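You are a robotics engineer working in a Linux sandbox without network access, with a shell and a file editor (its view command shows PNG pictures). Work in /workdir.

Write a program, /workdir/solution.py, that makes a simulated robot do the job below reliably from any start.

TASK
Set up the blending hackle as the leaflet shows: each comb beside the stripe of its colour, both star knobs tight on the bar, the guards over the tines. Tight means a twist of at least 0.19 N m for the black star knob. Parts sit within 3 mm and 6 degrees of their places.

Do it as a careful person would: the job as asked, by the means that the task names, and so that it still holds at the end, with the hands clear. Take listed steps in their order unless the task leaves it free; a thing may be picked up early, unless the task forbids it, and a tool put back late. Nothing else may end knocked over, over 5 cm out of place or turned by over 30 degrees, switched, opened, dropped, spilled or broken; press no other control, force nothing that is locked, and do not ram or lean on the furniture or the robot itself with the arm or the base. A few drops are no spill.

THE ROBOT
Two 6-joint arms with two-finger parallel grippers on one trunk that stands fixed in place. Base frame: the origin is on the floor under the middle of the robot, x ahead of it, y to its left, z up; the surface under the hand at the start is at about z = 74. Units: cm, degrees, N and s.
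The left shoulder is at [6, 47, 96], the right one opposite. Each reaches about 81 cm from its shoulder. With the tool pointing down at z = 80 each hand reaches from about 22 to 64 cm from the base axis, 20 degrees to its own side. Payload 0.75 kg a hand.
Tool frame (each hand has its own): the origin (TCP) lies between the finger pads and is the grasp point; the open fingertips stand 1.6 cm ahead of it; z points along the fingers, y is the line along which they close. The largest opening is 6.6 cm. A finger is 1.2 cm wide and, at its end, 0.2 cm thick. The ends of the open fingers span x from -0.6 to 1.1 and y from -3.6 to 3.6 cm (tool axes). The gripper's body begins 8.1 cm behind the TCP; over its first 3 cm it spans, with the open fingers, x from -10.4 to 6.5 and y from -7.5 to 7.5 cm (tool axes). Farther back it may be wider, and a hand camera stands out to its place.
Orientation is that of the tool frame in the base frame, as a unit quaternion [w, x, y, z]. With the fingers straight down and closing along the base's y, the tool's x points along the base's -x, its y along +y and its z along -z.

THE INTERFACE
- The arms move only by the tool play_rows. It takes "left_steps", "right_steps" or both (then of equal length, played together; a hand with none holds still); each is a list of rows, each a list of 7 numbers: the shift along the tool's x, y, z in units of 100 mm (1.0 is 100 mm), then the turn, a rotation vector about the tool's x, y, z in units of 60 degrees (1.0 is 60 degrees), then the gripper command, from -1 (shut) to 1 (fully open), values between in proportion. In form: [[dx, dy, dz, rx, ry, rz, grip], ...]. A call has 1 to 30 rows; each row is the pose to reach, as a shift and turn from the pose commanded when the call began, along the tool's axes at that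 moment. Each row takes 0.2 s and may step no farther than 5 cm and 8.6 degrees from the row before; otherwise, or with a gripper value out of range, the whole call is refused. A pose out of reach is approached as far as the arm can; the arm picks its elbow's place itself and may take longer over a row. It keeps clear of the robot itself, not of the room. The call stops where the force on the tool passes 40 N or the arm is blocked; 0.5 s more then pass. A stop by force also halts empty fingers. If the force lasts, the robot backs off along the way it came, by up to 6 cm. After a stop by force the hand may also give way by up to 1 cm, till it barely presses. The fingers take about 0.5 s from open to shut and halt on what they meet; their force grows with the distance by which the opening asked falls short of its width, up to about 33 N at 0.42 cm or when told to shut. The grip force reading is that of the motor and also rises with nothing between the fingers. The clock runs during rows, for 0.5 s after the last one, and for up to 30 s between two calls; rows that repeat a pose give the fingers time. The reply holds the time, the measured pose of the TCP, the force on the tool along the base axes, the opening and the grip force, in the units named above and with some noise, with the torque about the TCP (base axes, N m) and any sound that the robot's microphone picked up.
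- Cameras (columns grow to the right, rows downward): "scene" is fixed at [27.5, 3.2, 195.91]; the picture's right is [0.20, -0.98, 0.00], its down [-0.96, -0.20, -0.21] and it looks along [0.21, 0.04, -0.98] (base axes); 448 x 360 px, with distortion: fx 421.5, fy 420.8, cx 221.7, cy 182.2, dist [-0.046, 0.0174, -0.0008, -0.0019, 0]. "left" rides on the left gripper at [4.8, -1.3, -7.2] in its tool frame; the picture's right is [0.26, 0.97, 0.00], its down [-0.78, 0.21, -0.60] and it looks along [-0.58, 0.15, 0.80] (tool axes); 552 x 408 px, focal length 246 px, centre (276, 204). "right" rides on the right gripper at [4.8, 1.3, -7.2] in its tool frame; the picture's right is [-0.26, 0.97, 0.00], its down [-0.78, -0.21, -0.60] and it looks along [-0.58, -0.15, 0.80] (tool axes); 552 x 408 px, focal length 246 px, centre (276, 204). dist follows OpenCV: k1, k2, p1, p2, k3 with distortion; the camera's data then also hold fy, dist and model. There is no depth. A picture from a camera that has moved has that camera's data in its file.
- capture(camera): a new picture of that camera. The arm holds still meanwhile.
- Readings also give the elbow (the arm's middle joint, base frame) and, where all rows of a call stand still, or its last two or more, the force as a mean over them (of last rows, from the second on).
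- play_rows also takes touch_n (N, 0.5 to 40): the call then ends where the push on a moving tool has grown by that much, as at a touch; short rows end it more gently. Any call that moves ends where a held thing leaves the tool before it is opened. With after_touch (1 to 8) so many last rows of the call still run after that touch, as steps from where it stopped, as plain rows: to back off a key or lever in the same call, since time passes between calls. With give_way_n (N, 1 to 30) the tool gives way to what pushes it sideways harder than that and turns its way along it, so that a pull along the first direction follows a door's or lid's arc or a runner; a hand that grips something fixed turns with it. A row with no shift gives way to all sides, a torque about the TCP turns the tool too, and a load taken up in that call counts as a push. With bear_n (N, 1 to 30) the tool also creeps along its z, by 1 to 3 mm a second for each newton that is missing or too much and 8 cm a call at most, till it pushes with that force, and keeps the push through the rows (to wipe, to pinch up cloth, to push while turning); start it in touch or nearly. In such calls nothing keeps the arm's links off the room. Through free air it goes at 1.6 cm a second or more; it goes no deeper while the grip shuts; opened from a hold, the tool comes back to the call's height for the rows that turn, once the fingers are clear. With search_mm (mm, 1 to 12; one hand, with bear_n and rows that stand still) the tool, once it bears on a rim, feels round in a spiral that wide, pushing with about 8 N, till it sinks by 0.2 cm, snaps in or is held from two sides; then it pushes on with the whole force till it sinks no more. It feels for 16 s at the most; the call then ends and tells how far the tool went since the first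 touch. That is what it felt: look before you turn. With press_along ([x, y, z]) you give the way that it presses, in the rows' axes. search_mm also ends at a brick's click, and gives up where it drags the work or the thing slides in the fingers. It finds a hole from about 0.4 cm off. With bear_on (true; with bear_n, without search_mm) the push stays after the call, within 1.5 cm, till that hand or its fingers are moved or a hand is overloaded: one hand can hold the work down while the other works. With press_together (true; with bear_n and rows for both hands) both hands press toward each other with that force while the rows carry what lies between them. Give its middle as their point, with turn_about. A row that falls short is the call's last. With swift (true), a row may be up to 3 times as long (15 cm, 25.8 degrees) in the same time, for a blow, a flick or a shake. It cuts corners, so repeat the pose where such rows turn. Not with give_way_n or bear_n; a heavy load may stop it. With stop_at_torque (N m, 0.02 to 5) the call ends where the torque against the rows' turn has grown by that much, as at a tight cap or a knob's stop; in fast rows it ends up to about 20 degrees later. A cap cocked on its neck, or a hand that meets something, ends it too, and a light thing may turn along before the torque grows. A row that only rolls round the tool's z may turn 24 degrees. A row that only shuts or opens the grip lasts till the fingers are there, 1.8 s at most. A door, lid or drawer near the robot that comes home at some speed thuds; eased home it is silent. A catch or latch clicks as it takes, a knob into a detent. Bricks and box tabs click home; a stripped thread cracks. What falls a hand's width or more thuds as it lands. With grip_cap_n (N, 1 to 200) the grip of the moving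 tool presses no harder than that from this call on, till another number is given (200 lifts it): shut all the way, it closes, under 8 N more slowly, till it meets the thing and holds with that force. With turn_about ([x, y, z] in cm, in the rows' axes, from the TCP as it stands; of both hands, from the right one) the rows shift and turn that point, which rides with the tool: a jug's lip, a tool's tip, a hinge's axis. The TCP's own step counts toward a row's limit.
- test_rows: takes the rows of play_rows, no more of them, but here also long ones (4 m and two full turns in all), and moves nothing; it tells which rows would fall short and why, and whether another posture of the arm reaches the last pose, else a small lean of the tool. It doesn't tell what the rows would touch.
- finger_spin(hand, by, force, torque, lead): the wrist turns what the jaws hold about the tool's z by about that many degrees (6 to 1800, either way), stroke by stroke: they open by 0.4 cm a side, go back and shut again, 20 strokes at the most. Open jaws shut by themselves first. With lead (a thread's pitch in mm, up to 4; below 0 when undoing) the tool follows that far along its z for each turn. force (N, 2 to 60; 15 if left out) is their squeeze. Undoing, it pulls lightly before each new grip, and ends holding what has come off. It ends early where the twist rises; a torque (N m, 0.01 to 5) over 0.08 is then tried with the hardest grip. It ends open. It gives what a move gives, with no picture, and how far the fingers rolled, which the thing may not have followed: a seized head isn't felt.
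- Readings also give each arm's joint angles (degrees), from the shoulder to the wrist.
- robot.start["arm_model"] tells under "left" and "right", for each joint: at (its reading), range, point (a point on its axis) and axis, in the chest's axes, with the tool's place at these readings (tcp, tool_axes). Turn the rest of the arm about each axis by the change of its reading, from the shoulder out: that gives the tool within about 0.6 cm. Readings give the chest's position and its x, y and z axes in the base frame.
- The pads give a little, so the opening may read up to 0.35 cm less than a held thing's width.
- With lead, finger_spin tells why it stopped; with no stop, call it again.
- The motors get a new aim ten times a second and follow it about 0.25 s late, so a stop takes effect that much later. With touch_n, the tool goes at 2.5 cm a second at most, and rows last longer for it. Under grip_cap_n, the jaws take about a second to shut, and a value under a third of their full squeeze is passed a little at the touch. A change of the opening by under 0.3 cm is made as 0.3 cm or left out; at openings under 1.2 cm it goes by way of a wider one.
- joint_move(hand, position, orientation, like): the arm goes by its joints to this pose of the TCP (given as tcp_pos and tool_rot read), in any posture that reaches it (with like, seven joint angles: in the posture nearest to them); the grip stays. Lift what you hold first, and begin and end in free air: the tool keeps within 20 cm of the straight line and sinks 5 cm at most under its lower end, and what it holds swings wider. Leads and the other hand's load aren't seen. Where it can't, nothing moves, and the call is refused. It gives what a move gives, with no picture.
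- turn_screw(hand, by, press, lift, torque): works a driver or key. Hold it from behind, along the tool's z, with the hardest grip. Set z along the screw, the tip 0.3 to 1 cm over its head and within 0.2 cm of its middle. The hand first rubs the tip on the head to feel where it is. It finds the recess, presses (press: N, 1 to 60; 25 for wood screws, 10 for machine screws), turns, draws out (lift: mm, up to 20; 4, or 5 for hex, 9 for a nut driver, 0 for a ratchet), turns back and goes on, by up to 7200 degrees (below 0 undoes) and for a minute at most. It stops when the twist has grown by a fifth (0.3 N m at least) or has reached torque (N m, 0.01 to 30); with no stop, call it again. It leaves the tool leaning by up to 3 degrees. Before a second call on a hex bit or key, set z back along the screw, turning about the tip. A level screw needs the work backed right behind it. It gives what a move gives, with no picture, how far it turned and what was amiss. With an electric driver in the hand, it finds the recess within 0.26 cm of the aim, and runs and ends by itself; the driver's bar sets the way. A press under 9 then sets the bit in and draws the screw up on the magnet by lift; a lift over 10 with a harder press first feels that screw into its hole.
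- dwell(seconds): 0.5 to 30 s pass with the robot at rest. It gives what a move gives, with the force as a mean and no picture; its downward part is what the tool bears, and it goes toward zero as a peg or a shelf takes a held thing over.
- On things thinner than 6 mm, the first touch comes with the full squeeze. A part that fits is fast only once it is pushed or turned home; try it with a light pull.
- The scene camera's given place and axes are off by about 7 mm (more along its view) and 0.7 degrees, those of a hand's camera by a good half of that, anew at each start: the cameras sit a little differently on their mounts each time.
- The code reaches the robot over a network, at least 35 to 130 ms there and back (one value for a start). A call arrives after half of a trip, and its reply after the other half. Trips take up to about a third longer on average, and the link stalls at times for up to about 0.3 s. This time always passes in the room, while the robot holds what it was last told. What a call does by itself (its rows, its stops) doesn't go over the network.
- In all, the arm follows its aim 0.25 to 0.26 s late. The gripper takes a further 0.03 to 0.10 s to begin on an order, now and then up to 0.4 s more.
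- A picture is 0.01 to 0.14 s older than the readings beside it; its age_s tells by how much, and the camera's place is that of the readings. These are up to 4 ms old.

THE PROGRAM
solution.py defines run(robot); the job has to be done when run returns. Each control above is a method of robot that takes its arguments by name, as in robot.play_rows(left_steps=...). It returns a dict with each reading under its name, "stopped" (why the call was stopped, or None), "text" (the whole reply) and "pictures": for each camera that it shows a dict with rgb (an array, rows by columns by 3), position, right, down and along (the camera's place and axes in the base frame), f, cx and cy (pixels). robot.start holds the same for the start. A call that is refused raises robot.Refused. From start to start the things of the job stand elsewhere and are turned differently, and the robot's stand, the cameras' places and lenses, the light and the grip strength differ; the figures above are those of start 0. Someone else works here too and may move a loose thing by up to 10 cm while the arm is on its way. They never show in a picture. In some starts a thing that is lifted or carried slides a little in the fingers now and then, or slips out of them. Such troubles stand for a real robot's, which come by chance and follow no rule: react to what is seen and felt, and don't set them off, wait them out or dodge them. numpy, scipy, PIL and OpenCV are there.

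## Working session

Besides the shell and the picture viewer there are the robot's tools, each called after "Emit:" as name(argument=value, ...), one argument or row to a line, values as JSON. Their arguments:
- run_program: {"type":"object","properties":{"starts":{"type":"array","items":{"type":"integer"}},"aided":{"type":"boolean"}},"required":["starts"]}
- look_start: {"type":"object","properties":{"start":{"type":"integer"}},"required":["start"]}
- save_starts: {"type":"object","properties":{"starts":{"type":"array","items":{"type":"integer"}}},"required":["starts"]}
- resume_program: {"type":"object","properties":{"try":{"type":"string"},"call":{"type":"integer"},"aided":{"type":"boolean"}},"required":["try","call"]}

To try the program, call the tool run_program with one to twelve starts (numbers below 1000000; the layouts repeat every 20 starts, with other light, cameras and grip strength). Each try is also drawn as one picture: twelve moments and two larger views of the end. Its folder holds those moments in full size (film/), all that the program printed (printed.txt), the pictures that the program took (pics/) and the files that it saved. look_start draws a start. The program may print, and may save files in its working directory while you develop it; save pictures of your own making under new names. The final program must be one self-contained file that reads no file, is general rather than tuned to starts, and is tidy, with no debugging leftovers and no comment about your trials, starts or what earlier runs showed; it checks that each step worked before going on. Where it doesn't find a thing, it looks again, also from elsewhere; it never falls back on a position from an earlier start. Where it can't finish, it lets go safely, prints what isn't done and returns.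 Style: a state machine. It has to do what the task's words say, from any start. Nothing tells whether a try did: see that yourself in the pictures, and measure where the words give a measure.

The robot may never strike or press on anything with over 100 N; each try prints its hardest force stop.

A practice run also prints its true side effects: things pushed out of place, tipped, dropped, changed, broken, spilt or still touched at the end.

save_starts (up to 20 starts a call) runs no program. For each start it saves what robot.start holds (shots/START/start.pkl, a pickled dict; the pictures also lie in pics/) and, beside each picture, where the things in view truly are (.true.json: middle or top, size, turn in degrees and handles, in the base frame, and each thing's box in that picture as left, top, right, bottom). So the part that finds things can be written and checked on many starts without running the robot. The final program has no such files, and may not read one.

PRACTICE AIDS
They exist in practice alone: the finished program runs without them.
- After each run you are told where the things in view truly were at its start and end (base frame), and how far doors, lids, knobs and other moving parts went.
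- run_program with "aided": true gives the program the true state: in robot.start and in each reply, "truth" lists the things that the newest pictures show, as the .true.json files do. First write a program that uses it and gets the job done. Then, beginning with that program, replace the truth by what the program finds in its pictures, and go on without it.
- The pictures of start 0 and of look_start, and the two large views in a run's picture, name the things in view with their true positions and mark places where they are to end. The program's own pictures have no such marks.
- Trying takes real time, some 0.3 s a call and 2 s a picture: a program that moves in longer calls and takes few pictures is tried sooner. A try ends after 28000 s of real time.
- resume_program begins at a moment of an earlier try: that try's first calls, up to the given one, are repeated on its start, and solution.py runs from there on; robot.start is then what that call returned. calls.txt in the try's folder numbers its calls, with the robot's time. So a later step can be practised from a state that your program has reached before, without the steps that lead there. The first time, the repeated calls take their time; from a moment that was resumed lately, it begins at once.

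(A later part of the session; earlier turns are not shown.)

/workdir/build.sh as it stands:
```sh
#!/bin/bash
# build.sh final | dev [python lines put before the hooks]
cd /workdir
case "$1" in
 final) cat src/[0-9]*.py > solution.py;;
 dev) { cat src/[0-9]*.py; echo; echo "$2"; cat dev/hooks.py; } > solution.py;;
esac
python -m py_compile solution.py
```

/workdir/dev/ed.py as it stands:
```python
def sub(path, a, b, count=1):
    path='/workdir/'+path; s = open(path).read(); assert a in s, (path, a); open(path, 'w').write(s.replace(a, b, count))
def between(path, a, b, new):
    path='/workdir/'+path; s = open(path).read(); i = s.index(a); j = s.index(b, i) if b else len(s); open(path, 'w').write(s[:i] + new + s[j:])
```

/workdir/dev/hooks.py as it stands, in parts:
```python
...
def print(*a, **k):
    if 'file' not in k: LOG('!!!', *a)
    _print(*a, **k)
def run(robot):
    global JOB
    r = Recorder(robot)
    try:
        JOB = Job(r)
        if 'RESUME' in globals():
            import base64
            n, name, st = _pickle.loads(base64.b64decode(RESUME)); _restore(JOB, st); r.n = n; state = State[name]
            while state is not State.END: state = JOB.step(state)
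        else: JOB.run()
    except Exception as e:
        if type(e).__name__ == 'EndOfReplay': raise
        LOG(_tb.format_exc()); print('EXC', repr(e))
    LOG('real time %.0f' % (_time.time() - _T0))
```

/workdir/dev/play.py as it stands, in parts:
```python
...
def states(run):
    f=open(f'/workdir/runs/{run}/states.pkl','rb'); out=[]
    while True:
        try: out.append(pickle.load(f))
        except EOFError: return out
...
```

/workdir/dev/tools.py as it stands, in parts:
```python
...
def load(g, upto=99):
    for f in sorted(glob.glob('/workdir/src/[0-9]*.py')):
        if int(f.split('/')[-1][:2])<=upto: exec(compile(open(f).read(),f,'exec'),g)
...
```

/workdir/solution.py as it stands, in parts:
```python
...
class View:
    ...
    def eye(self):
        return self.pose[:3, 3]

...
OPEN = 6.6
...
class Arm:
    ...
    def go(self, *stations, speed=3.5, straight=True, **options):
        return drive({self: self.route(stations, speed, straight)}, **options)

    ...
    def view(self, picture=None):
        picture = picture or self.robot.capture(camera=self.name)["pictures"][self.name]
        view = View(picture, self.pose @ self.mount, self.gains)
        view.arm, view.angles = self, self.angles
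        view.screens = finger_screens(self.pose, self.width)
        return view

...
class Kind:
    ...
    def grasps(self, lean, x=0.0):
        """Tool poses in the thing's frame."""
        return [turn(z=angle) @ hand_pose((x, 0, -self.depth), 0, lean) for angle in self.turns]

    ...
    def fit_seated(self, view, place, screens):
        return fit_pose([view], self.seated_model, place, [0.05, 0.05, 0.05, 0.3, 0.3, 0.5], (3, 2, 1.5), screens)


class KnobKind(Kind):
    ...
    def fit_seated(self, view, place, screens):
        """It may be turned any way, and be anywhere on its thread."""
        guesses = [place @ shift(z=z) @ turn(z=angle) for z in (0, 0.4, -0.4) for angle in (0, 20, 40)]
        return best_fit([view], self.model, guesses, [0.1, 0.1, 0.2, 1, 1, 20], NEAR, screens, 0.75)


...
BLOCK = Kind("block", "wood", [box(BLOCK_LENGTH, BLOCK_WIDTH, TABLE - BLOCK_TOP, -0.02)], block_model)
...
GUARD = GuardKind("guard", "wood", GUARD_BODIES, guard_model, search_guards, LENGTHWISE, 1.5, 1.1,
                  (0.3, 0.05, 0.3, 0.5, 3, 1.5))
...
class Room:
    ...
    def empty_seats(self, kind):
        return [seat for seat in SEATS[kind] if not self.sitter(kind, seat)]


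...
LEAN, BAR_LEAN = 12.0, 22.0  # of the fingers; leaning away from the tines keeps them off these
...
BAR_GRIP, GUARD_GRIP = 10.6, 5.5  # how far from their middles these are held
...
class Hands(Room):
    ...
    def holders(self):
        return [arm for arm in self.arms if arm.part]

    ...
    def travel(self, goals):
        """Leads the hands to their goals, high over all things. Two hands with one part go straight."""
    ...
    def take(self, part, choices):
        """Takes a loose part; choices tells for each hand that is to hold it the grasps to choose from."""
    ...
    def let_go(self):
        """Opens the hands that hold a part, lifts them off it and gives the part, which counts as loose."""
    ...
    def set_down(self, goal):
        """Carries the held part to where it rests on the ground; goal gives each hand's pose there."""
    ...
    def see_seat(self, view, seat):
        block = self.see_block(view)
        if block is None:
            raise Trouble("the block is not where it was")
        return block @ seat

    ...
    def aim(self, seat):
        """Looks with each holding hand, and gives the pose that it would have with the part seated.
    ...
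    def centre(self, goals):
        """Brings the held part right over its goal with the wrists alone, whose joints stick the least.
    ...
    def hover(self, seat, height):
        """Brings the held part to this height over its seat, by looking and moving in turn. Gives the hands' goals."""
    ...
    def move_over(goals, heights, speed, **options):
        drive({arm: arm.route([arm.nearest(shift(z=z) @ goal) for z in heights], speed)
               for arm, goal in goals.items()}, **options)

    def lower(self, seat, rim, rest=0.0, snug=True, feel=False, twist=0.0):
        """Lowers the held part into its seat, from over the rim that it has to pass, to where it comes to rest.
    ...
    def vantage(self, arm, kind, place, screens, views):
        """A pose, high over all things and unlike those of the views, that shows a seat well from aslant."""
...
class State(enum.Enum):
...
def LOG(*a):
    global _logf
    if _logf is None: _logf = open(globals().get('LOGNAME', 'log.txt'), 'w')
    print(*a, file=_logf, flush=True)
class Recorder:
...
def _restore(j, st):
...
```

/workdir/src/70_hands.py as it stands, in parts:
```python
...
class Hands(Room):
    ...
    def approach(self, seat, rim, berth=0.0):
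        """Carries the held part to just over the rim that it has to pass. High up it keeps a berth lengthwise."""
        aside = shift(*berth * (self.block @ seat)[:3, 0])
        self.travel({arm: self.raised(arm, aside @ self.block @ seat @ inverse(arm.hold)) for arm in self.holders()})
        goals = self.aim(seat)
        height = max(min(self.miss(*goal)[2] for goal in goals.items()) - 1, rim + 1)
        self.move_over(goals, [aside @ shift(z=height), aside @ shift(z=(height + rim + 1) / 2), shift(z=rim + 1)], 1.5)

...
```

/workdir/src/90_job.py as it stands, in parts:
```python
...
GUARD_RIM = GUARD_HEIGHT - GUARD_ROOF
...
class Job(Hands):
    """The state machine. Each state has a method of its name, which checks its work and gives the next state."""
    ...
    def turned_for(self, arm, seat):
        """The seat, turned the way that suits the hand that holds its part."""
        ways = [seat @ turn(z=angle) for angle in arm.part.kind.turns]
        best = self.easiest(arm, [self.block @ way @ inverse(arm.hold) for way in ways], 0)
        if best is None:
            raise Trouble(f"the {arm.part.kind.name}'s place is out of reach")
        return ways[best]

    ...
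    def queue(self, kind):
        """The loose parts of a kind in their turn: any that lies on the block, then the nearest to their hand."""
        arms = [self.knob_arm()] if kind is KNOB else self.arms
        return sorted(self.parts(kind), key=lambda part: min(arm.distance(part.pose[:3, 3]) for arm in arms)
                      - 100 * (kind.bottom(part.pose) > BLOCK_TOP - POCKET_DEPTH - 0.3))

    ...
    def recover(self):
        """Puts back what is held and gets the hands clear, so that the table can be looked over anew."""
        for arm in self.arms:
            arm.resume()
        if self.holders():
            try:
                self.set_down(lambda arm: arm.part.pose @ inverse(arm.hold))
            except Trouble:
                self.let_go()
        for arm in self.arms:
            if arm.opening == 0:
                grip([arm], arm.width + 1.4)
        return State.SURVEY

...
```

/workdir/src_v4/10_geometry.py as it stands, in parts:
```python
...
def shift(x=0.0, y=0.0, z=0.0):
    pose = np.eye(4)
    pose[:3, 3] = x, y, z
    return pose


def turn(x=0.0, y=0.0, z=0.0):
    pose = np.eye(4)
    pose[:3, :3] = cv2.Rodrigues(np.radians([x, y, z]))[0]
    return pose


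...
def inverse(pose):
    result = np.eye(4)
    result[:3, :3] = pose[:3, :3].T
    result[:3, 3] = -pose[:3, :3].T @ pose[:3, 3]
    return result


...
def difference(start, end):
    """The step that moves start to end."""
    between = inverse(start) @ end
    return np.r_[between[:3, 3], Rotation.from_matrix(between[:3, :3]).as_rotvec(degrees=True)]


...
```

```bash
cd /workdir && python - <<'E'
import json,glob
f=sorted(glob.glob('shots/3/pics/*.true.json'))[0]
d=json.load(open(f))
print({k:v for k,v in d.items() if k!='things'})
for t in d['things']:
    if 'guard' in t['name'] or 'block' in t['name'] or 'bar' in t['name']: print(t)
E
cat src/30_arm.py | sed -n 1,400p
```

```text
{'time_s': 0.0}
{'name': 'hackle block', 'centre': [52.0, 1.2, 76.8], 'size': [29.4, 10.0, 5.7], 'yaw': -85.0, 'tilt': 0, 'foot_top_z': [74.0, 79.7], 'box': [66, 144, 263, 231]}
{'name': 'clamp bar', 'centre': [50.7, -24.8, 75.9], 'size': [27.2, 2.3, 1.2], 'yaw': 2.0, 'tilt': 0, 'foot_top_z': [75.3, 76.5], 'box': [0, 120, 21, 173]}
{'name': 'tine guard', 'centre': [50.9, -30.8, 76.6], 'size': [19.2, 1.6, 2.6], 'yaw': 2.0, 'tilt': 0, 'foot_top_z': [75.3, 77.9]}
{'name': 'tine guard', 'centre': [51.0, -36.3, 76.6], 'size': [19.2, 1.6, 2.6], 'yaw': 2.0, 'tilt': 0, 'foot_top_z': [75.3, 77.9]}
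{'name': 'hackle bar tray', 'centre': [50.9, -33.3, 74.6], 'size': [26.0, 34.0, 1.3], 'yaw': -88.0, 'tilt': 0, 'foot_top_z': [74.0, 75.3], 'box': [0, 28, 47, 174]}

# ------------------------------------------------------------------ the arms

SHOULDER = np.array([6.0, 47.0, 96.0])
UPPER_ARM, ELBOW_SET, FOREARM, HAND = 30.0, 5.955, 30.0, 19.97
JOINT_LOW = np.array([-170, -45, 33, -115, 14, -168])
JOINT_HIGH = np.array([170, 66, 150, 115, 122, 168])
STIFFNESS = np.array([1.2, 4.0, 5.0, 0.8, 2.5, 0.15])  # N m a degree
OPEN = 6.6
LEANS = (-38.0, 50.0)  # within these the hand keeps off the table; above zero the camera is on the low side
TABLE = 74.0
DOWN = np.diag([-1.0, 1.0, -1.0, 1.0])
TIPS = shift(0.47, 0.0, 1.6)
CAMERAS = {
    "left": frame([[0.2563, -0.7758, -0.5765], [0.9666, 0.2055, 0.1531], [0, -0.5965, 0.8026]], [4.858, -1.2, -7.138]),
    "right": frame([[-0.2562, -0.7756, -0.5769], [0.9666, -0.2054, -0.1531], [0, -0.5969, 0.8024]],
                   [4.865, 1.263, -7.223]),
}
# How far the terms of an arm's error model may stray: base, flange, joint zeros, waves of the big joints, links.
ERROR_SIGMA = np.r_[[0.3] * 6, [0.15] * 3, [0.3] * 3, 1, 1, 1, 2.5, 1.5, 2.5, [0.45] * 6, 0.3, 0.3]


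def hand_pose(point, heading, lean=0.0, towards=None):
    """The tool with its fingertips at the point, its camera facing the heading and its fingers leaning.

    They point away from the wrist towards the heading, unless another bearing is given."""
    towards = heading if towards is None else towards
    return shift(*point) @ turn(z=towards) @ turn(y=-lean) @ turn(z=heading - towards) @ DOWN @ inverse(TIPS)


def forward(shoulder, angles, stretch=(0.0, 0.0)):
    waist, lift, elbow, roll, pitch, spin = angles
    return (shift(*shoulder) @ turn(z=waist) @ turn(y=lift) @ shift(ELBOW_SET, 0, UPPER_ARM + stretch[0])
            @ turn(y=elbow) @ shift(z=FOREARM + stretch[1]) @ turn(z=roll) @ turn(y=pitch) @ turn(z=spin)
            @ shift(z=HAND))


def backward(shoulder, pose):
    """The joint angles for a tool pose; for one out of reach, those of the straight arm."""
    wrist = pose[:3, 3] - HAND * pose[:3, 2] - shoulder
    upper, span = np.hypot(UPPER_ARM, ELBOW_SET), np.linalg.norm(wrist)
    bend = np.arctan2(ELBOW_SET, UPPER_ARM)
    cosines = (upper ** 2 + span ** 2 - FOREARM ** 2) / (2 * upper * span), \
        (span ** 2 - upper ** 2 - FOREARM ** 2) / (2 * upper * FOREARM)
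    inner, outer = np.arccos(np.clip(cosines, -1, 1))
    waist, lift, elbow = np.degrees([np.arctan2(wrist[1], wrist[0]),
                                     np.arctan2(np.hypot(*wrist[:2]), wrist[2]) - inner - bend, outer + bend])
    rest = (turn(z=waist) @ turn(y=lift + elbow))[:3, :3].T @ pose[:3, :3]
    hand = np.arctan2(rest[1, 2], rest[0, 2]), np.arccos(np.clip(rest[2, 2], -1, 1)), np.arctan2(rest[2, 1], -rest[2, 0])
    return np.r_[waist, lift, elbow, np.degrees(hand)]


def in_range(angles, spare=0.0):
    return bool(((angles > JOINT_LOW - spare) & (angles < JOINT_HIGH + spare)).all())


def finger_rows(width):
    """Samples along the dark outline of the two open fingertips."""
    rows = []
    for side in (1, -1):
        front, rear = np.array([[0.964, side * (width / 2 + 0.031), 1.672], [-0.016, side * (width / 2 - 0.019), 1.555]])
        for a, b, outward in ((front, front + [0.609, side * 1.275, -3], [1, 0, 0.6]), (front, rear, [0, -side, 0.5]),
                              (rear, rear + [-1.053, side * 0.285, -3], [-0.3, -side, 0])):
            rows.append(edge_rows(a, b, outward, -GREY, CAMERAS["left"][:3, 3], spacing=0.01))
    return np.vstack(rows)


def finger_body(side, levels):
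    return Convex([[x, side * y, z] for z, xs, ys in levels for x in xs for y in ys])


FINGERS = {side: [finger_body(side, [(1.72, (-0.08, 1.02), (-0.05, 0.1)), (-4.2, (-2.15, 2.25), (0.45, 2.6))]),
                  finger_body(side, [(-4.05, (-2.1, 2.35), (0.4, 2.5)), (-4.7, (-2.3, 3.0), (0.4, 2.65)),
                                     (-6.2, (-2.8, 2.95), (0.4, 2.75))])] for side in (1, -1)}
PALM, WRIST = box(16.9, 15, -18, -8.1, x=-1.95), prism(5.5, -24, -18, 8)


def finger_screens(pose, width):
    return [(pose @ shift(y=side * width / 2), bodies) for side, bodies in FINGERS.items()]


class Trouble(Exception):
    """A step did not work."""


class Rethink(Trouble):
    """A part was seen to lie otherwise than the step had reckoned with."""


class Arm:
    """One arm. Its poses are those of the real fingers: the motor readings corrected by an error model."""

    def __init__(self, robot, name):
        self.robot, self.name = robot, name
        self.side = 1 if name == "left" else -1
        self.shoulder = SHOULDER * [1, self.side, 1]
        self.errors = np.zeros(len(ERROR_SIGMA))
        self.mount = CAMERAS[name]
        self.gains = np.ones(3)
        self.opening = OPEN
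        self.part = self.hold = self.taken = None  # what it holds; how that lies in it now, and did at first
        self.read(robot.start)
        self.resume()

    def read(self, reply):
        w, x, y, z = reply[self.name + "_tool_rot"]
        joints = np.delete(reply[self.name + "_joint angles"], 2) * [-self.side, 1, 1, -self.side, 1, -self.side]
        axes = Rotation.from_quat([x, y, z, w]).as_matrix() + forward(self.shoulder, joints)[:3, :3]
        self.angles = backward(self.shoulder, frame(axes, reply[self.name + "_tcp_pos"]))
        self.width = reply[self.name + "_grip_width"]
        self.reply = reply

    def pose_at(self, angles, errors=None):
        errors = self.errors if errors is None else errors
        wave = np.radians(2 * (angles[:3] - [-35 * self.side, 35, 70]))
        angles = angles + errors[12:18] + np.r_[errors[18:21] * np.sin(wave) + errors[21:24] * (np.cos(wave) - 1), 0, 0, 0]
        base = moved(shift(*self.shoulder), errors[:6])
        return moved(base @ forward(np.zeros(3), angles, errors[24:26]), errors[6:12])

    @property
    def pose(self):
        return self.pose_at(self.angles)

    @property
    def tips(self):
        return (self.pose @ TIPS)[:3, 3]

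    def solve(self, pose):
        """The joint angles that put the real fingers at this pose."""
        ideal = angles = backward(self.shoulder, pose)
        aim = pose
        for _ in range(3):
            aim = pose @ inverse(self.pose_at(angles)) @ forward(self.shoulder, angles)
            angles = backward(self.shoulder, aim)
        angles[5] = ideal[5] + wrap(angles[5] - ideal[5])
        return angles

    def reaches(self, pose):
        return in_range(self.solve(pose))

    def nearest(self, pose):
        """The pose, tipped about the fingertips towards the shoulder as far as the arm's length needs."""
        tips = (pose @ TIPS)[:3, 3]
        radial = flat(*tips, self.bearing(tips))
        for lean in range(40):
            tipped = radial @ turn(y=-lean) @ inverse(radial) @ pose
            if self.solve(tipped)[2] > JOINT_LOW[2] + 1:
                break
        return tipped

    def swung(self, point, offset):
        """The pose, turned about the wrist so that a point of the tool shifts by a small offset."""
        wrist = apply(self.pose, [0, 0, -HAND])
        lever = apply(self.pose, point) - wrist
        return shift(*wrist) @ turn(*np.degrees(np.cross(lever, offset) / (lever @ lever))) @ shift(*-wrist) @ self.pose

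    def bearing(self, point):
        return np.degrees(np.arctan2(point[1] - self.shoulder[1], point[0] - self.shoulder[0]))

    def distance(self, point):
        return np.linalg.norm(point[:2] - self.shoulder[:2])

    def slack(self, angles):
        """How far each joint sags under its order, and how far friction lets it trail."""
        lift, fore = np.radians([angles[1], angles[1] + angles[2]])
        load = 5.4 * np.sin(lift + 0.17) + 2.9 * np.sin(fore)
        return (np.array([0, 0.2 + 0.14 * load, 0.35, 0, 0, 0]),
                np.array([0.06, 0.16 + 0.095 * abs(load), 0.2, 0.06, 0.06, 0.06]))

    def levers(self, angles):
        """For each joint, its torque for a unit force on the fingertips along each of the base axes."""
        tips = [(forward(self.shoulder, angles + step) @ TIPS)[:3, 3] for step in np.r_[np.zeros((1, 6)), 1e-3 * np.eye(6)]]
        return np.degrees(np.array(tips[1:]) - tips[0]) * 10

    def order_for(self, angles, way, push=None):
        sag, trail = self.slack(angles)
        strain = 0 if push is None else self.levers(angles) @ push / STIFFNESS
        return forward(self.shoulder, angles - sag + way * trail + strain)

    def push(self):
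        """The force of the fingertips, told by how far the joints stay from their orders."""
        sag, trail = self.slack(self.angles)
        strain = backward(self.shoulder, self.aim) + sag - self.way * trail - self.angles
        weight = 1 / (0.15 + 0.3 * trail[:5]) / STIFFNESS[:5]
        return np.linalg.lstsq(self.levers(self.angles)[:5] * weight[:, None],
                               (strain * STIFFNESS)[:5] * weight, rcond=None)[0]

    def twist(self):
        """The torque about the fingers' direction, in N m."""
        return abs(self.pose[:3, 2] @ self.reply[self.name + "_torque"])

    def resume(self):
        """Takes up from the readings after the robot has moved or stopped by itself."""
        self.way, self.drawn = np.zeros(6), False
        self.aim = self.order_for(self.angles, self.way)

    def orders(self, path, push):
        """The orders that lead the joints along a path, each joint with the lead that its friction needs."""
        orders, before, turned = [], self.angles, self.angles[1]
        for angles in path:
            moving = np.abs(angles - before) > 0.04
            if moving[1] and (angles[1] - before[1]) * self.way[1] <= 0:
                turned = before[1]
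            self.way = np.where(moving, np.sign(angles - before), self.way)
            before = np.where(moving, angles, before)
            orders.append(self.order_for(angles, self.way, push))
        self.drawn = abs(before[1] - turned) >= min(2.5, np.ptp(np.r_[self.angles[1], path[:, 1]]) / 2)
        return orders

    def settle(self):
        """Tells from the readings after a free move where the motors' aim really is.

        A shoulder that turned back at the very end may have stuck anywhere within its friction."""
        ways = [self.way] if self.drawn else [np.r_[self.way[0], way, self.way[2:]] for way in np.linspace(-1, 1, 9)]
        drifts = np.array([difference(self.aim, self.order_for(self.angles, way)) for way in ways])
        sizes = np.linalg.norm(drifts[:, :3], axis=1)
        if sizes.min() > 1.6:
            raise Trouble(f"something is in the {self.name} hand's way")
        self.way = ways[sizes.argmin()]
        self.aim = moved(self.aim, drifts[sizes.argmin()] * (1.0 if sizes.min() > 0.5 else 0.6))

    def route(self, stations, speed=3.5, straight=True):
        """Joint angles for rows through the stations, at a speed in cm a row, slowing down at the end."""
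        dense, last = [self.angles], self.pose
        for station in stations:
            step = difference(last, station)
            count = int(max(np.linalg.norm(step[:3]) / 2, np.linalg.norm(step[3:]) / 6)) + 1
            if straight:
                dense += [self.solve(moved(last, step * k / count)) for k in range(1, count + 1)]
            else:
                dense += list(np.linspace(dense[-1], self.solve(station), count + 1)[1:])
            last = station
        dense = np.array(dense)
        if not in_range(dense[-1], 3.5):
            raise Trouble(f"the {self.name} hand can't reach there")
        poses = [forward(self.shoulder, angles) for angles in dense]
        steps = np.array([difference(a, b) for a, b in zip(poses, poses[1:])])
        lengths = np.maximum(np.linalg.norm(steps[:, :3], axis=1), np.linalg.norm(steps[:, 3:], axis=1) / 2.2)
        marks = np.r_[0, np.cumsum(np.maximum(lengths, 0.25 * np.abs(np.diff(dense, axis=0)).max(1)) + 1e-6)]
        stops, pace = [marks[-1]], min(speed, 0.12)
        while stops[-1] - pace > 0:
            stops.append(stops[-1] - pace)
            pace = min(speed, 2.5 * pace)
        return np.array([[np.interp(stop, marks, joint) for joint in dense.T] for stop in stops[::-1]])

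    def go(self, *stations, speed=3.5, straight=True, **options):
        return drive({self: self.route(stations, speed, straight)}, **options)

    def feel(self):
        """Lets the robot feel round with the held part, pressing down, till that sinks.

        A search that runs out leaves the motors' aim unknown, so it is ended with a stop by touch."""
        down = -self.pose[2, :3]
        unknown = play([{self: self.aim}] * 2, True, bear_n=8, search_mm=4, press_along=down.tolist())
        self.resume()
        if unknown and self.go(shift(z=-2.5) @ self.pose, speed=0.2, free=False, may_stop=True, touch_n=1):
            raise Trouble(f"the {self.name} hand feels nothing under it")

    def view(self, picture=None):
        picture = picture or self.robot.capture(camera=self.name)["pictures"][self.name]
        view = View(picture, self.pose @ self.mount, self.gains)
        view.arm, view.angles = self, self.angles
        view.screens = finger_screens(self.pose, self.width)
        return view

    def outlook(self, pose):
        """What the camera would have in sight with the open hand at this pose."""
        view = View(self.robot.start["pictures"][self.name], pose @ self.mount)
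        view.screens = finger_screens(pose, OPEN)
        return view

    def balance(self, view):
        """Sets the camera's gains so that the table has its usual colour."""
        pixels = view.project(np.dstack([Plan((33, -45), (62, 45), 0.5).grid, np.full((58, 180), TABLE)]))
        colours = view.sample(cv2.blur(view.rgb, (5, 5)), pixels)[view.inside(pixels)] + 1
        logs = np.log(colours)
        warm, green = logs[:, 0] - logs[:, 2], logs[:, 1] - (logs[:, 0] + logs[:, 2]) / 2
        table = (np.abs(warm - 0.08) < 0.2) & (green > 0.06) & (colours[:, 1] > 60)
        if table.sum() > 200:
            change = np.array([132, 142, 127]) / np.median(colours[table], 0)
            self.gains = self.gains * change
            view.rgb, view.shades = np.minimum(view.rgb * change, 255 * self.gains.min()).astype(np.float32), {}

    def find_fingers(self, picture):
        """Measures the camera's place on the gripper from the open fingers in its picture."""
        rows = finger_rows(self.width)
        fit = fit_pose([View(picture, CAMERAS[self.name])], lambda eye: rows, np.eye(4), [0.35] * 3 + [0.25] * 3,
                       (24, 24, 16, 10, 6, 4, 3, 2))
        self.mount = inverse(fit.pose) @ CAMERAS[self.name]
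        return fit.share > 0.8


def drive(paths, free=True, push=None, may_stop=False, **options):
    """Leads arms along paths of joint angles, all at once. Tells whether they got through.

    A free move is one that touches nothing; push is the force that the fingertips are to exert."""
    count = max(len(path) for path in paths.values())
    orders = {}
    for arm, path in paths.items():
        marks = np.linspace(len(path), 1, count)[::-1] - 1
        orders[arm] = [arm.aim] + arm.orders(np.transpose([np.interp(marks, range(len(path)), joint)
                                                           for joint in np.transpose(path)]), push)
    rows = []
    for index in range(count):
        steps = {arm: difference(*poses[index:index + 2]) for arm, poses in orders.items()}
        parts = int(max(max(np.linalg.norm(step[:3]) / 4.7, np.linalg.norm(step[3:]) / 8.4) for step in steps.values())) + 1
        rows += [{arm: moved(orders[arm][index], step * k / parts) for arm, step in steps.items()}
                 for k in range(1, parts + 1)]
    done = all(play(rows[first:first + 30], may_stop, **options) for first in range(0, len(rows), 30))
    if done and free:
        for arm in paths:
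            arm.settle()
    return done


def grip(arms, opening):
    for arm in arms:
        arm.opening = opening
    play([{arm: arm.aim for arm in arms}] * 2)


def play(rows, may_stop=False, **options):
    """Sends rows, each an order for the same arms, to the motors."""
    for arm in rows[0]:
        grip = float(np.clip(2 * arm.opening / OPEN - 1, -1, 1))
        options[arm.name + "_steps"] = [(difference(arm.aim, row[arm]) / [10, 10, 10, 60, 60, 60]).tolist() + [grip]
                                        for row in rows]
    reply = arm.robot.play_rows(**options)
    for arm, order in rows[-1].items():
        arm.read(reply)
        arm.aim = order
        if reply["stopped"]:
            arm.resume()
    if reply["stopped"] and not may_stop:
        raise Trouble(f"the {arm.name} arm was stopped: {reply['stopped']}")
    return not reply["stopped"]


class Calibration:
    """A Kalman filter over both arms' error models and the places of the things that lie flat on the table."""

    def __init__(self, arms):
        self.arms = arms
        self.values = np.zeros(2 * len(ERROR_SIGMA))
        self.covariance = np.diag(np.tile(ERROR_SIGMA, 2) ** 2)
        self.marks = {}

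    def add(self, name, pose):
        """Starts a landmark anew near this pose."""
        if name not in self.marks:
            self.marks[name] = len(self.values), pose[2, 3]
            self.values, self.covariance = np.pad(self.values, (0, 3)), np.pad(self.covariance, (0, 3))
        own = slice(self.marks[name][0], self.marks[name][0] + 3)
        self.values[own] = pose[0, 3], pose[1, 3], yaw_of(pose)
        self.covariance[own], self.covariance[:, own] = 0, 0
        self.covariance[own, own] = np.diag([10.0, 10.0, 20.0]) ** 2

    def loosen(self, name, cm, degrees):
        """Allows for a landmark having crept."""
        own = self.marks[name][0] + np.arange(3)
        self.covariance[own, own] += np.square([cm, cm, degrees])

    def place(self, name, values=None):
        first, height = self.marks[name]
        x, y, yaw = (self.values if values is None else values)[first:first + 3]
        return flat(x, y, height, yaw)

    def update(self, name, view, fit):
        """Takes in a sighting of a landmark, and puts the view's camera where the new model has it."""
        arm, size = view.arm, len(ERROR_SIGMA)
        seen = inverse(view.pose) @ fit.pose
        own = size * self.arms.index(arm) + np.arange(size)
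        used = np.r_[own, self.marks[name][0] + np.arange(3)]
        noise = 4 * fit.covariance + np.diag([0.1, 0.1, 0.15, 0.8, 0.8, 0.3]) ** 2

        def misfit(values):
            return difference(self.place(name, values), arm.pose_at(view.angles, values[own]) @ arm.mount @ seen)

        for fresh in (False, True):
            values = self.values
            for _ in range(2):
                slopes, now = np.zeros((6, len(values))), misfit(values)
                slopes[:, used] = np.array([misfit(values + 1e-3 * step) - now
                                            for step in np.eye(len(values))[used]]).T * 1e3
                surprise = now + slopes @ (self.values - values)
                weight = np.linalg.inv(slopes @ self.covariance @ slopes.T + noise)
                gain = self.covariance @ slopes.T @ weight
                values = self.values - gain @ surprise
            self.surprise = surprise @ weight @ surprise
            if self.surprise < 30:
                self.values, self.covariance = values, self.covariance - gain @ slopes @ self.covariance
                break
            if not fresh:
                self.add(name, flat(*fit.pose[:2, 3], self.marks[name][1], yaw_of(fit.pose)))
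        for number, each in enumerate(self.arms):
            each.errors = self.values[size * number:size * (number + 1)].copy()
        view.move_to(arm.pose_at(view.angles) @ arm.mount)
        return view.pose @ seen
```

```bash
cd /workdir && ls dev tmp | head -100; cat dev/res*.py dev/res*.sh 2>/dev/null | head -40; grep -n "GUARD_GRIP\|^LEAN\|BAR_LEAN" src/*.py | head; for r in 100 102 103 111 112 113 114 115; do grep -E "=== GUARD" runs/025_start$r/log.txt | tr '\n' ' '; echo; done
```

```text
dev:
base0.py
blockfit.py
common.py
data.py
ed.py
errfit.py
ex1.py
ex10.py
ex11.py
ex12.py
ex2.py
ex3.py
ex4.py
ex5.py
ex6.py
ex7.py
ex8.py
ex9.py
fingerfit.py
fits.py
g.py
held.py
hooks.py
joints.py
kin0.py
lg.sh
mont.py
play.py
rel.py
show.py
spots.py
sum.sh
tools.py
towsim.py

tmp:
a.png
a.py
b.png
b.py
b1.py
bdim.py
c.py
cdim.py
cmd.py
cov.py
d.py
e.py
e1.py
e2.py
f1.py
f2.py
f3.py
f4.py
f5.py
f6.py
g1.py
g2.py
kdim.py
kn.py
kn2.py
l1.py
l1.txt
l2.py
l2.txt
lay.py
layouts.pkl
log.txt
m.py
m0.png
m1.png
mk.py
mounts.pkl
pnp.pkl
pulls.py
r1.npy
r2.npy
reach.py
s1.py
s2.py
s3.py
scale.py
stiff.py
t.py
t1.txt
t2.txt
tow.py
w1.py
w2.py
z.py
src/30_arm.py:10:LEANS = (-38.0, 50.0)  # within these the hand keeps off the table; above zero the camera is on the low side
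src/60_tow.py:6:LEAN, BAR_LEAN = 12.0, 22.0  # of the fingers; leaning away from the tines keeps them off these
src/60_tow.py:8:BAR_GRIP, GUARD_GRIP = 10.6, 5.5  # how far from their middles these are held
src/60_tow.py:36:                  self.overreach(left, relay + BAR_GRIP * axis, SAFE, -axis, BAR_LEAN),
src/60_tow.py:37:                  self.overreach(right, relay - BAR_GRIP * axis, SAFE, axis, BAR_LEAN)]
src/60_tow.py:41:                       self.overreach(right, row - GUARD_GRIP * axis, SAFE + 1.5, axis),
src/90_job.py:242:        choices = {self.right: BAR.grasps(BAR_LEAN, -BAR_GRIP)[:1], self.left: BAR.grasps(BAR_LEAN, -BAR_GRIP)[1:]}
src/90_job.py:325:        self.take(guard, {arm: GUARD.grasps(LEAN, -GUARD_GRIP)})
=== GUARD #903 t1787 real 3020 === GUARD #933 t1824 real 3069 
=== GUARD #816 t1428 real 2362 === GUARD #858 t1492 real 2430 === GUARD #905 t1556 real 2510 === GUARD #933 t1589 real 2565 
=== GUARD #677 t1198 real 2058 === GUARD #702 t1229 real 2101 === GUARD #744 t1291 real 2172 
=== GUARD #660 t1242 real 2039 === GUARD #683 t1275 real 2081 
=== GUARD #696 t1264 real 2073 === GUARD #720 t1295 real 2112 
=== GUARD #777 t1392 real 2292 === GUARD #801 t1425 real 2331 
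=== GUARD #708 t1314 real 2185 === GUARD #734 t1349 real 2229 === GUARD #781 t1420 real 2306 
=== GUARD #756 t1323 real 2084 === GUARD #784 t1358 real 2139 === GUARD #840 t1452 real 2243 === GUARD #863 t1490 real 2283 === GUARD #894 t1538 real 2328 === GUARD #917 t1577 real 2364 
```

```bash
cd /workdir && cat src/10_geometry.py | sed -n 1,124p; cat src/60_tow.py | head -30
```

```text
import enum
import itertools

import cv2
import numpy as np
from scipy import ndimage
from scipy.spatial import ConvexHull
from scipy.spatial.transform import Rotation

# ------------------------------------------------------------------ geometry (cm, degrees)


def shift(x=0.0, y=0.0, z=0.0):
    pose = np.eye(4)
    pose[:3, 3] = x, y, z
    return pose


def turn(x=0.0, y=0.0, z=0.0):
    pose = np.eye(4)
    pose[:3, :3] = cv2.Rodrigues(np.radians([x, y, z]))[0]
    return pose


def frame(axes, origin):
    pose = np.eye(4)
    left, _, right = np.linalg.svd(axes)
    pose[:3, :3], pose[:3, 3] = left @ right, origin
    return pose


def inverse(pose):
    result = np.eye(4)
    result[:3, :3] = pose[:3, :3].T
    result[:3, 3] = -pose[:3, :3].T @ pose[:3, 3]
    return result


def apply(pose, points):
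    return np.asarray(points, float) @ pose[:3, :3].T + pose[:3, 3]


def moved(pose, step):
    """The pose after a shift and a turn (six numbers) in its own axes."""
    return pose @ shift(*step[:3]) @ turn(*step[3:])


def difference(start, end):
    """The step that moves start to end."""
    between = inverse(start) @ end
    return np.r_[between[:3, 3], Rotation.from_matrix(between[:3, :3]).as_rotvec(degrees=True)]


def flat(x, y, z, yaw):
    return shift(x, y, z) @ turn(z=yaw)


def yaw_of(pose):
    return np.degrees(np.arctan2(pose[1, 0], pose[0, 0]))


def tilt_of(pose):
    return np.degrees(np.arccos(np.clip(pose[2, 2], -1, 1)))


def wrap(angle, period=360.0):
    return (angle + period / 2) % period - period / 2


def unit(vectors):
    return vectors / np.maximum(np.linalg.norm(vectors, axis=-1, keepdims=True), 1e-9)


def apart(a, b):
    """The level distance between two poses."""
    return np.linalg.norm(a[:2, 3] - b[:2, 3])


def within(a, b, cm, degrees):
    step = difference(a, b)
    return np.linalg.norm(step[:3]) < cm and np.linalg.norm(step[3:]) < degrees


class Convex:
    """A convex body: its corners, its planes and its edges with their two faces."""

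    def __init__(self, corners):
        self.corners = np.array(corners, float)
        hull = ConvexHull(self.corners)
        self.planes = np.unique(hull.equations.round(6), axis=0)
        edges = []
        for i, neighbours in enumerate(hull.neighbors):
            for j in neighbours:
                a, b = hull.equations[i, :3], hull.equations[j, :3]
                if j > i and a @ b < 0.9999:
                    ends = np.intersect1d(hull.simplices[i], hull.simplices[j])
                    edges.append([*self.corners[ends], a, b])
        self.edges = np.array(edges)

    def pierce(self, eye, points):
        """Where the rays from the eye (0) through the points (1) enter and leave."""
        rate = (points - eye) @ self.planes[:, :3].T
        rate[np.abs(rate) < 1e-9] = 1e-9
        at = -(self.planes[:, :3] @ eye + self.planes[:, 3]) / rate
        return np.where(rate < 0, at, -np.inf).max(1), np.where(rate > 0, at, np.inf).min(1)

    def distance(self, points):
        """About how far the points lie outside (below zero: inside)."""
        return (points @ self.planes[:, :3].T + self.planes[:, 3]).max(1)


def box(length, width, bottom, top, x=0.0, y=0.0):
    return Convex(list(itertools.product((x - length / 2, x + length / 2),
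                                         (y - width / 2, y + width / 2), (bottom, top))))


def ring(radius, z, count, phase=0.0, x=0.0, y=0.0):
    angle = np.radians(phase + np.arange(count) * 360 / count)
    return np.c_[x + radius * np.cos(angle), y + radius * np.sin(angle), np.full(count, z)]


def prism(radius, bottom, top, count, x=0.0, y=0.0):
    return Convex(np.r_[ring(radius, bottom, count, 0, x, y), ring(radius, top, count, 0, x, y)])



# ------------------------------------------------------------------ planning the block's way

SAFE = 87.8  # a hand and what it holds clear everything above this height
LEAN, BAR_LEAN = 12.0, 22.0  # of the fingers; leaning away from the tines keeps them off these
STROKE = 38.0  # a knob is turned from this far before the block's axis to this far past it
BAR_GRIP, GUARD_GRIP = 10.6, 5.5  # how far from their middles these are held
RELAY = 10.8  # how far behind the block's middle the hands pass things to each other


class Tow:
    """Plans the pulls on the block's studs that bring it to where both arms can work on it.

    Level points and directions are complex numbers here."""

    STEP, SWING = 2.0, 25.0  # cm of a step; how far from the pulled stud the block pivots
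    OUTLINE = np.r_[np.add.outer(np.linspace(-14.7, 14.7, 25), [5j, -5j]).ravel(),
                    np.add.outer(np.linspace(-5j, 5j, 9), [14.7, -14.7]).ravel()]

    def __init__(self, room, but=()):
        self.room, self.gap = room, room.open_ground([BLOCK, *but])

    @staticmethod
    def overreach(arm, tips, z, heading, lean=LEAN):
        back, up = (HAND + TIPS[2, 3]) * np.array([np.sin(np.radians(lean)), np.cos(np.radians(lean))])
        return np.hypot(np.abs(tips - back * heading - complex(*arm.shoulder[:2])), z + up - arm.shoulder[2]) - 58.5

    def fault(self, centre, axis):
        """By how many cm the block misses a good place for the work."""
```

```bash
cd /workdir && python - <<'E'
import sys; sys.path.insert(0,'dev')
from ed import *
sub('src/90_job.py','''            try:
                self.set_down(lambda arm: arm.part.pose @ inverse(arm.hold))
            except Trouble:
                self.let_go()
''','''            with contextlib.suppress(Trouble):
                self.set_down(lambda arm: arm.part.pose @ inverse(arm.hold))
        if self.holders():
            self.let_go()
''')
sub('src/10_geometry.py','import enum\n','import contextlib\nimport enum\n')
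E
cat > dev/res.py <<'E'
"""res.py RUN CALL : prints a RESUME line for the state that began at this call"""
import sys,pickle,base64
f=open(f'/workdir/runs/{sys.argv[1]}/states.pkl','rb')
while True:
    s=pickle.load(f)
    if s[0]==int(sys.argv[2]): break
print('RESUME = %r'%base64.b64encode(pickle.dumps(s)).decode())
E
cat > dev/ex13.py <<'E'

# ---- guard experiment
def TRUTH(j, tag):
    rep = j.robot.capture(camera='scene')
    T = rep.get('truth') or []
    if isinstance(T, dict): T = T.get('things', T)
    LOG('TRUTH', tag, '#%d' % j.robot.n, [(t['name'][:6], t['centre'], t['yaw'], t['tilt'], t['foot_top_z']) for t in T if 'guard' in t['name'] or 'block' in t['name']])
def place(j, arm, seat, mode):
    j.approach(seat, GUARD_RIM)
    def tw(goals, a): return {arm: goal @ arm.hold @ turn(z=a) @ inverse(arm.hold) for arm, goal in goals.items()}
    if mode == 'A': j.lower(seat, GUARD_RIM, 0.1, twist=2.0)
    elif mode == 'B': j.lower(seat, GUARD_RIM, 0.1, twist=0.0)
    elif mode == 'C': j.lower(seat, GUARD_RIM, 0.1, twist=4.0)
    else:
        goals = j.hover(seat, GUARD_RIM + 0.3)
        j.move_over(j.centre(goals), [shift(z=0.25)], 0.4, free=False)
        for _ in range(2):
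            goals = j.centre(j.aim(seat))
        a = {'D': 0.0, 'E': 2.5, 'F': 4.0}[mode]
        if a:
            arm.go(arm.pose @ arm.hold @ turn(z=a) @ inverse(arm.hold), free=False)
    j.aim(seat)
def experiment(j):
    rng = np.random.default_rng(1)
    arm = j.right
    seats = sorted(j.empty_seats(GUARD), key=lambda seat: -(j.block @ seat)[0, 3])
    guards = j.queue(GUARD)
    for k in range(36):
        guard, seat = guards[k % 2], seats[k % 2]
        mode = 'ABCDEF'[k // 2 % 6]
        try:
            if guard in j.fitted:
                j.fitted.remove(guard); j.loose.append(guard); guard.pose = j.block @ guard.pose
            j.take(guard, {arm: GUARD.grasps(LEAN, -GUARD_GRIP)})
            seat = j.turned_for(arm, seat)
            place(j, arm, seat, mode)
            TRUTH(j, '%d %s held' % (k, mode))
            j.let_go()
            j.loose.remove(guard); j.fitted.append(guard); guard.pose = seat
            views = []
            screens = j.screens([BLOCK, guard])
            for _ in range(3):
                arm.opening = OPEN
                j.travel({arm: j.vantage(arm, GUARD, j.block @ seat, screens, views)})
                views.append(arm.view()); views[-1].block = j.see_seat(views[-1], np.eye(4))
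                f = GUARD.fit_seated(views[-1], views[-1].block @ seat, screens)
                LOG('FIT', k, '#%d' % views[-1].n, f.count, f.expected, difference(views[-1].block @ seat, f.pose))
            TRUTH(j, '%d %s free' % (k, mode))
        except Trouble as e:
            LOG('TROUBLE', k, e)
            if j.holders(): j.let_go()
def run(robot):
    global JOB
    import base64
    r = Recorder(robot); JOB = Job(r)
    n, name, st = _pickle.loads(base64.b64decode(RESUME)); _restore(JOB, st); r.n = n
    try: experiment(JOB)
    except Exception as e: LOG(_tb.format_exc()); print('EXC', repr(e))
E
./build.sh dev "$(python dev/res.py 025_start112 696)" && cat dev/ex13.py >> solution.py && python -m py_compile solution.py; ls runs/025_start112; sed -n 694,698p runs/025_start112/calls.txt | cut -c1-200
```

```text
calls.txt
film
film.png
log.txt
pics
printed.txt
replies.pkl
solution.py
states.pkl
views.pkl
694 1261.4 s play_rows
695 1263.0 s play_rows
696 1264.1 s play_rows
697 1268.3 s play_rows
698 1268.4 s capturebash: ./build.sh: Argument list too long
```

```bash
cd /workdir && ./build.sh dev "" && cat dev/ex13.py >> solution.py && python dev/res.py 025_start112 696 >> solution.py && python -m py_compile solution.py && ls -la solution.py
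```

```text
-rw-r--r-- 1 agent agent 421880 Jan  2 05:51 solution.py
```

Emit:
resume_program(
  try="025_start112",
  call=696,
  aided=true,
)

```text
start 112: the program ran to its end; ended at 1295 s after 24 calls; force stops 0; side effects: none; picture: runs/026_start112/film.png
truly, at the start (base frame, cm): hackle block middle [47.9, -4.6, 76.8], turned -148.0 degrees; fine blue comb middle [54.9, 39.2, 79.2], turned 40.0 degrees; fine blue comb middle [41.1, 27.9, 79.2], turned 21.0 degrees; fine blue comb middle [31.8, 23.3, 79.2], turned 48.0 degrees; fine blue comb middle [57.0, 25.8, 79.2], turned 136.0 degrees; coarse red comb middle [53.1, 31.3, 79.2], turned 130.0 degrees; coarse red comb middle [41.7, 36.1, 79.2], turned -118.0 degrees; coarse red comb middle [47.0, 25.2, 79.2], turned 82.0 degrees; coarse red comb middle [37.4, 34.1, 79.2], turned -94.0 degrees; clamp bar middle [41.4, -19.4, 74.6], turned -169.0 degrees; tine guard middle [47.5, -31.2, 76.6], turned -2.0 degrees; tine guard middle [44.5, -41.7, 76.6], turned -5.0 degrees; black star knob middle [29.5, -42.8, 75.5], turned 72.0 degrees; black star knob middle [35.3, -45.2, 75.5], turned -169.0 degrees; hackle comb tray middle [44.3, 29.3, 74.6], turned -90.0 degrees; hackle bar tray middle [44.7, -38.7, 74.6], turned -95.0 degrees
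truly, at the end (base frame, cm): hackle block middle [36.5, -1.1, 76.8], turned -102.0 degrees; fine blue comb middle [38.7, 0.7, 81.0], turned -102.0 degrees; fine blue comb middle [37.8, -3.6, 81.0], turned -102.0 degrees; fine blue comb middle [36.9, -8.1, 81.0], turned 78.0 degrees; fine blue comb middle [39.6, 5.2, 81.0], turned 78.0 degrees; coarse red comb middle [36.2, 5.9, 81.0], turned 78.0 degrees; coarse red comb middle [34.4, -3.0, 81.0], turned 78.0 degrees; coarse red comb middle [35.4, 1.5, 81.0], turned 78.0 degrees; coarse red comb middle [33.5, -7.3, 81.0], turned -102.0 degrees; clamp bar middle [36.6, -1.1, 78.2], turned -101.0 degrees; tine guard middle [47.5, -31.2, 76.6], turned -2.0 degrees; tine guard middle [38.3, -1.3, 85.0], turned 79.0 degrees; black star knob middle [39.0, 10.9, 79.7], turned -153.0 degrees; black star knob middle [34.1, -13.0, 79.7], turned -51.0 degrees; hackle bar tray middle [44.7, -38.7, 74.6], turned -95.0 degrees; hackle comb tray middle [44.3, 29.3, 74.6], turned -90.0 degrees
EXC KeyError('right')
```

```bash
cd /workdir && tail -12 runs/026_start112/log.txt | cut -c1-250; grep TRUTH runs/026_start112/log.txt | cut -c1-400; python - <<'E'
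import sys; sys.path.insert(0,'dev')
from ed import *
sub('dev/ex13.py',"r.n = n\n","r.n = n\n    r.start = dict(r.start, pictures={h: robot.capture(camera=h)['pictures'][h] for h in ('left', 'right')})\n")
sub('dev/hooks.py',"r.n = n; state = State[name]\n","r.n = n; state = State[name]\n            r.start = dict(r.start, pictures={h: robot.capture(camera=h)['pictures'][h] for h in ('left', 'right')})\n")
E
./build.sh dev "" && cat dev/ex13.py >> solution.py && python dev/res.py 025_start112 696 >> solution.py && python -m py_compile solution.py
```

```text
         ~~~~~~~~~~^^^^^
  File "solution.py", line 2282, in experiment
    j.travel({arm: j.vantage(arm, GUARD, j.block @ seat, screens, views)})
                   ~~~~~~~~~^^^^^^^^^^^^^^^^^^^^^^^^^^^^^^^^^^^^^^^^^^^^
  File "solution.py", line 1691, in vantage
    view = arm.outlook(pose)
  File "solution.py", line 683, in outlook
    view = View(self.robot.start["pictures"][self.name], pose @ self.mount)
                ~~~~~~~~~~~~~~~~~~~~~~~~~~~~^^^^^^^^^^^
KeyError: 'right'

!!! EXC KeyError('right')
TRUTH 0 A held #718 [('hackle', [36.5, -1.1, 76.8], -102.0, 0, [74.0, 79.7]), ('tine g', [47.5, -31.2, 76.6], -2.0, 0, [75.3, 77.9]), ('tine g', [38.2, -1.3, 85.0], 80.0, 0, [83.7, 86.3])]
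```

Emit:
resume_program(
  try="025_start112",
  call=696,
  aided=true,
)

```text
start 112: the program ran to its end; ended at 2047 s after 724 calls; force stops 0; side effects: none; picture: runs/027_start112/film.png
truly, at the start (base frame, cm): hackle block middle [47.9, -4.6, 76.8], turned -148.0 degrees; fine blue comb middle [54.9, 39.2, 79.2], turned 40.0 degrees; fine blue comb middle [41.1, 27.9, 79.2], turned 21.0 degrees; fine blue comb middle [31.8, 23.3, 79.2], turned 48.0 degrees; fine blue comb middle [57.0, 25.8, 79.2], turned 136.0 degrees; coarse red comb middle [53.1, 31.3, 79.2], turned 130.0 degrees; coarse red comb middle [41.7, 36.1, 79.2], turned -118.0 degrees; coarse red comb middle [47.0, 25.2, 79.2], turned 82.0 degrees; coarse red comb middle [37.4, 34.1, 79.2], turned -94.0 degrees; clamp bar middle [41.4, -19.4, 74.6], turned -169.0 degrees; tine guard middle [47.5, -31.2, 76.6], turned -2.0 degrees; tine guard middle [44.5, -41.7, 76.6], turned -5.0 degrees; black star knob middle [29.5, -42.8, 75.5], turned 72.0 degrees; black star knob middle [35.3, -45.2, 75.5], turned -169.0 degrees; hackle comb tray middle [44.3, 29.3, 74.6], turned -90.0 degrees; hackle bar tray middle [44.7, -38.7, 74.6], turned -95.0 degrees
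truly, at the end (base frame, cm): hackle block middle [36.5, -1.1, 76.8], turned -102.0 degrees; fine blue comb middle [38.7, 0.8, 81.0], turned -102.0 degrees; fine blue comb middle [37.8, -3.6, 81.0], turned -102.0 degrees; fine blue comb middle [36.9, -8.0, 81.0], turned 79.0 degrees; fine blue comb middle [39.6, 5.2, 81.0], turned 78.0 degrees; coarse red comb middle [36.2, 5.9, 81.0], turned 79.0 degrees; coarse red comb middle [34.5, -2.9, 81.0], turned 78.0 degrees; coarse red comb middle [35.3, 1.5, 81.0], turned 79.0 degrees; coarse red comb middle [33.6, -7.3, 81.0], turned -102.0 degrees; clamp bar middle [36.6, -1.1, 78.2], turned -101.0 degrees; tine guard middle [34.9, -0.7, 85.0], turned 80.0 degrees; tine guard middle [38.3, -1.5, 85.0], turned 79.0 degrees; black star knob middle [39.0, 10.9, 79.7], turned -153.0 degrees; black star knob middle [34.1, -13.0, 79.7], turned -51.0 degrees; hackle comb tray middle [44.3, 29.3, 74.6], turned -90.0 degrees
```

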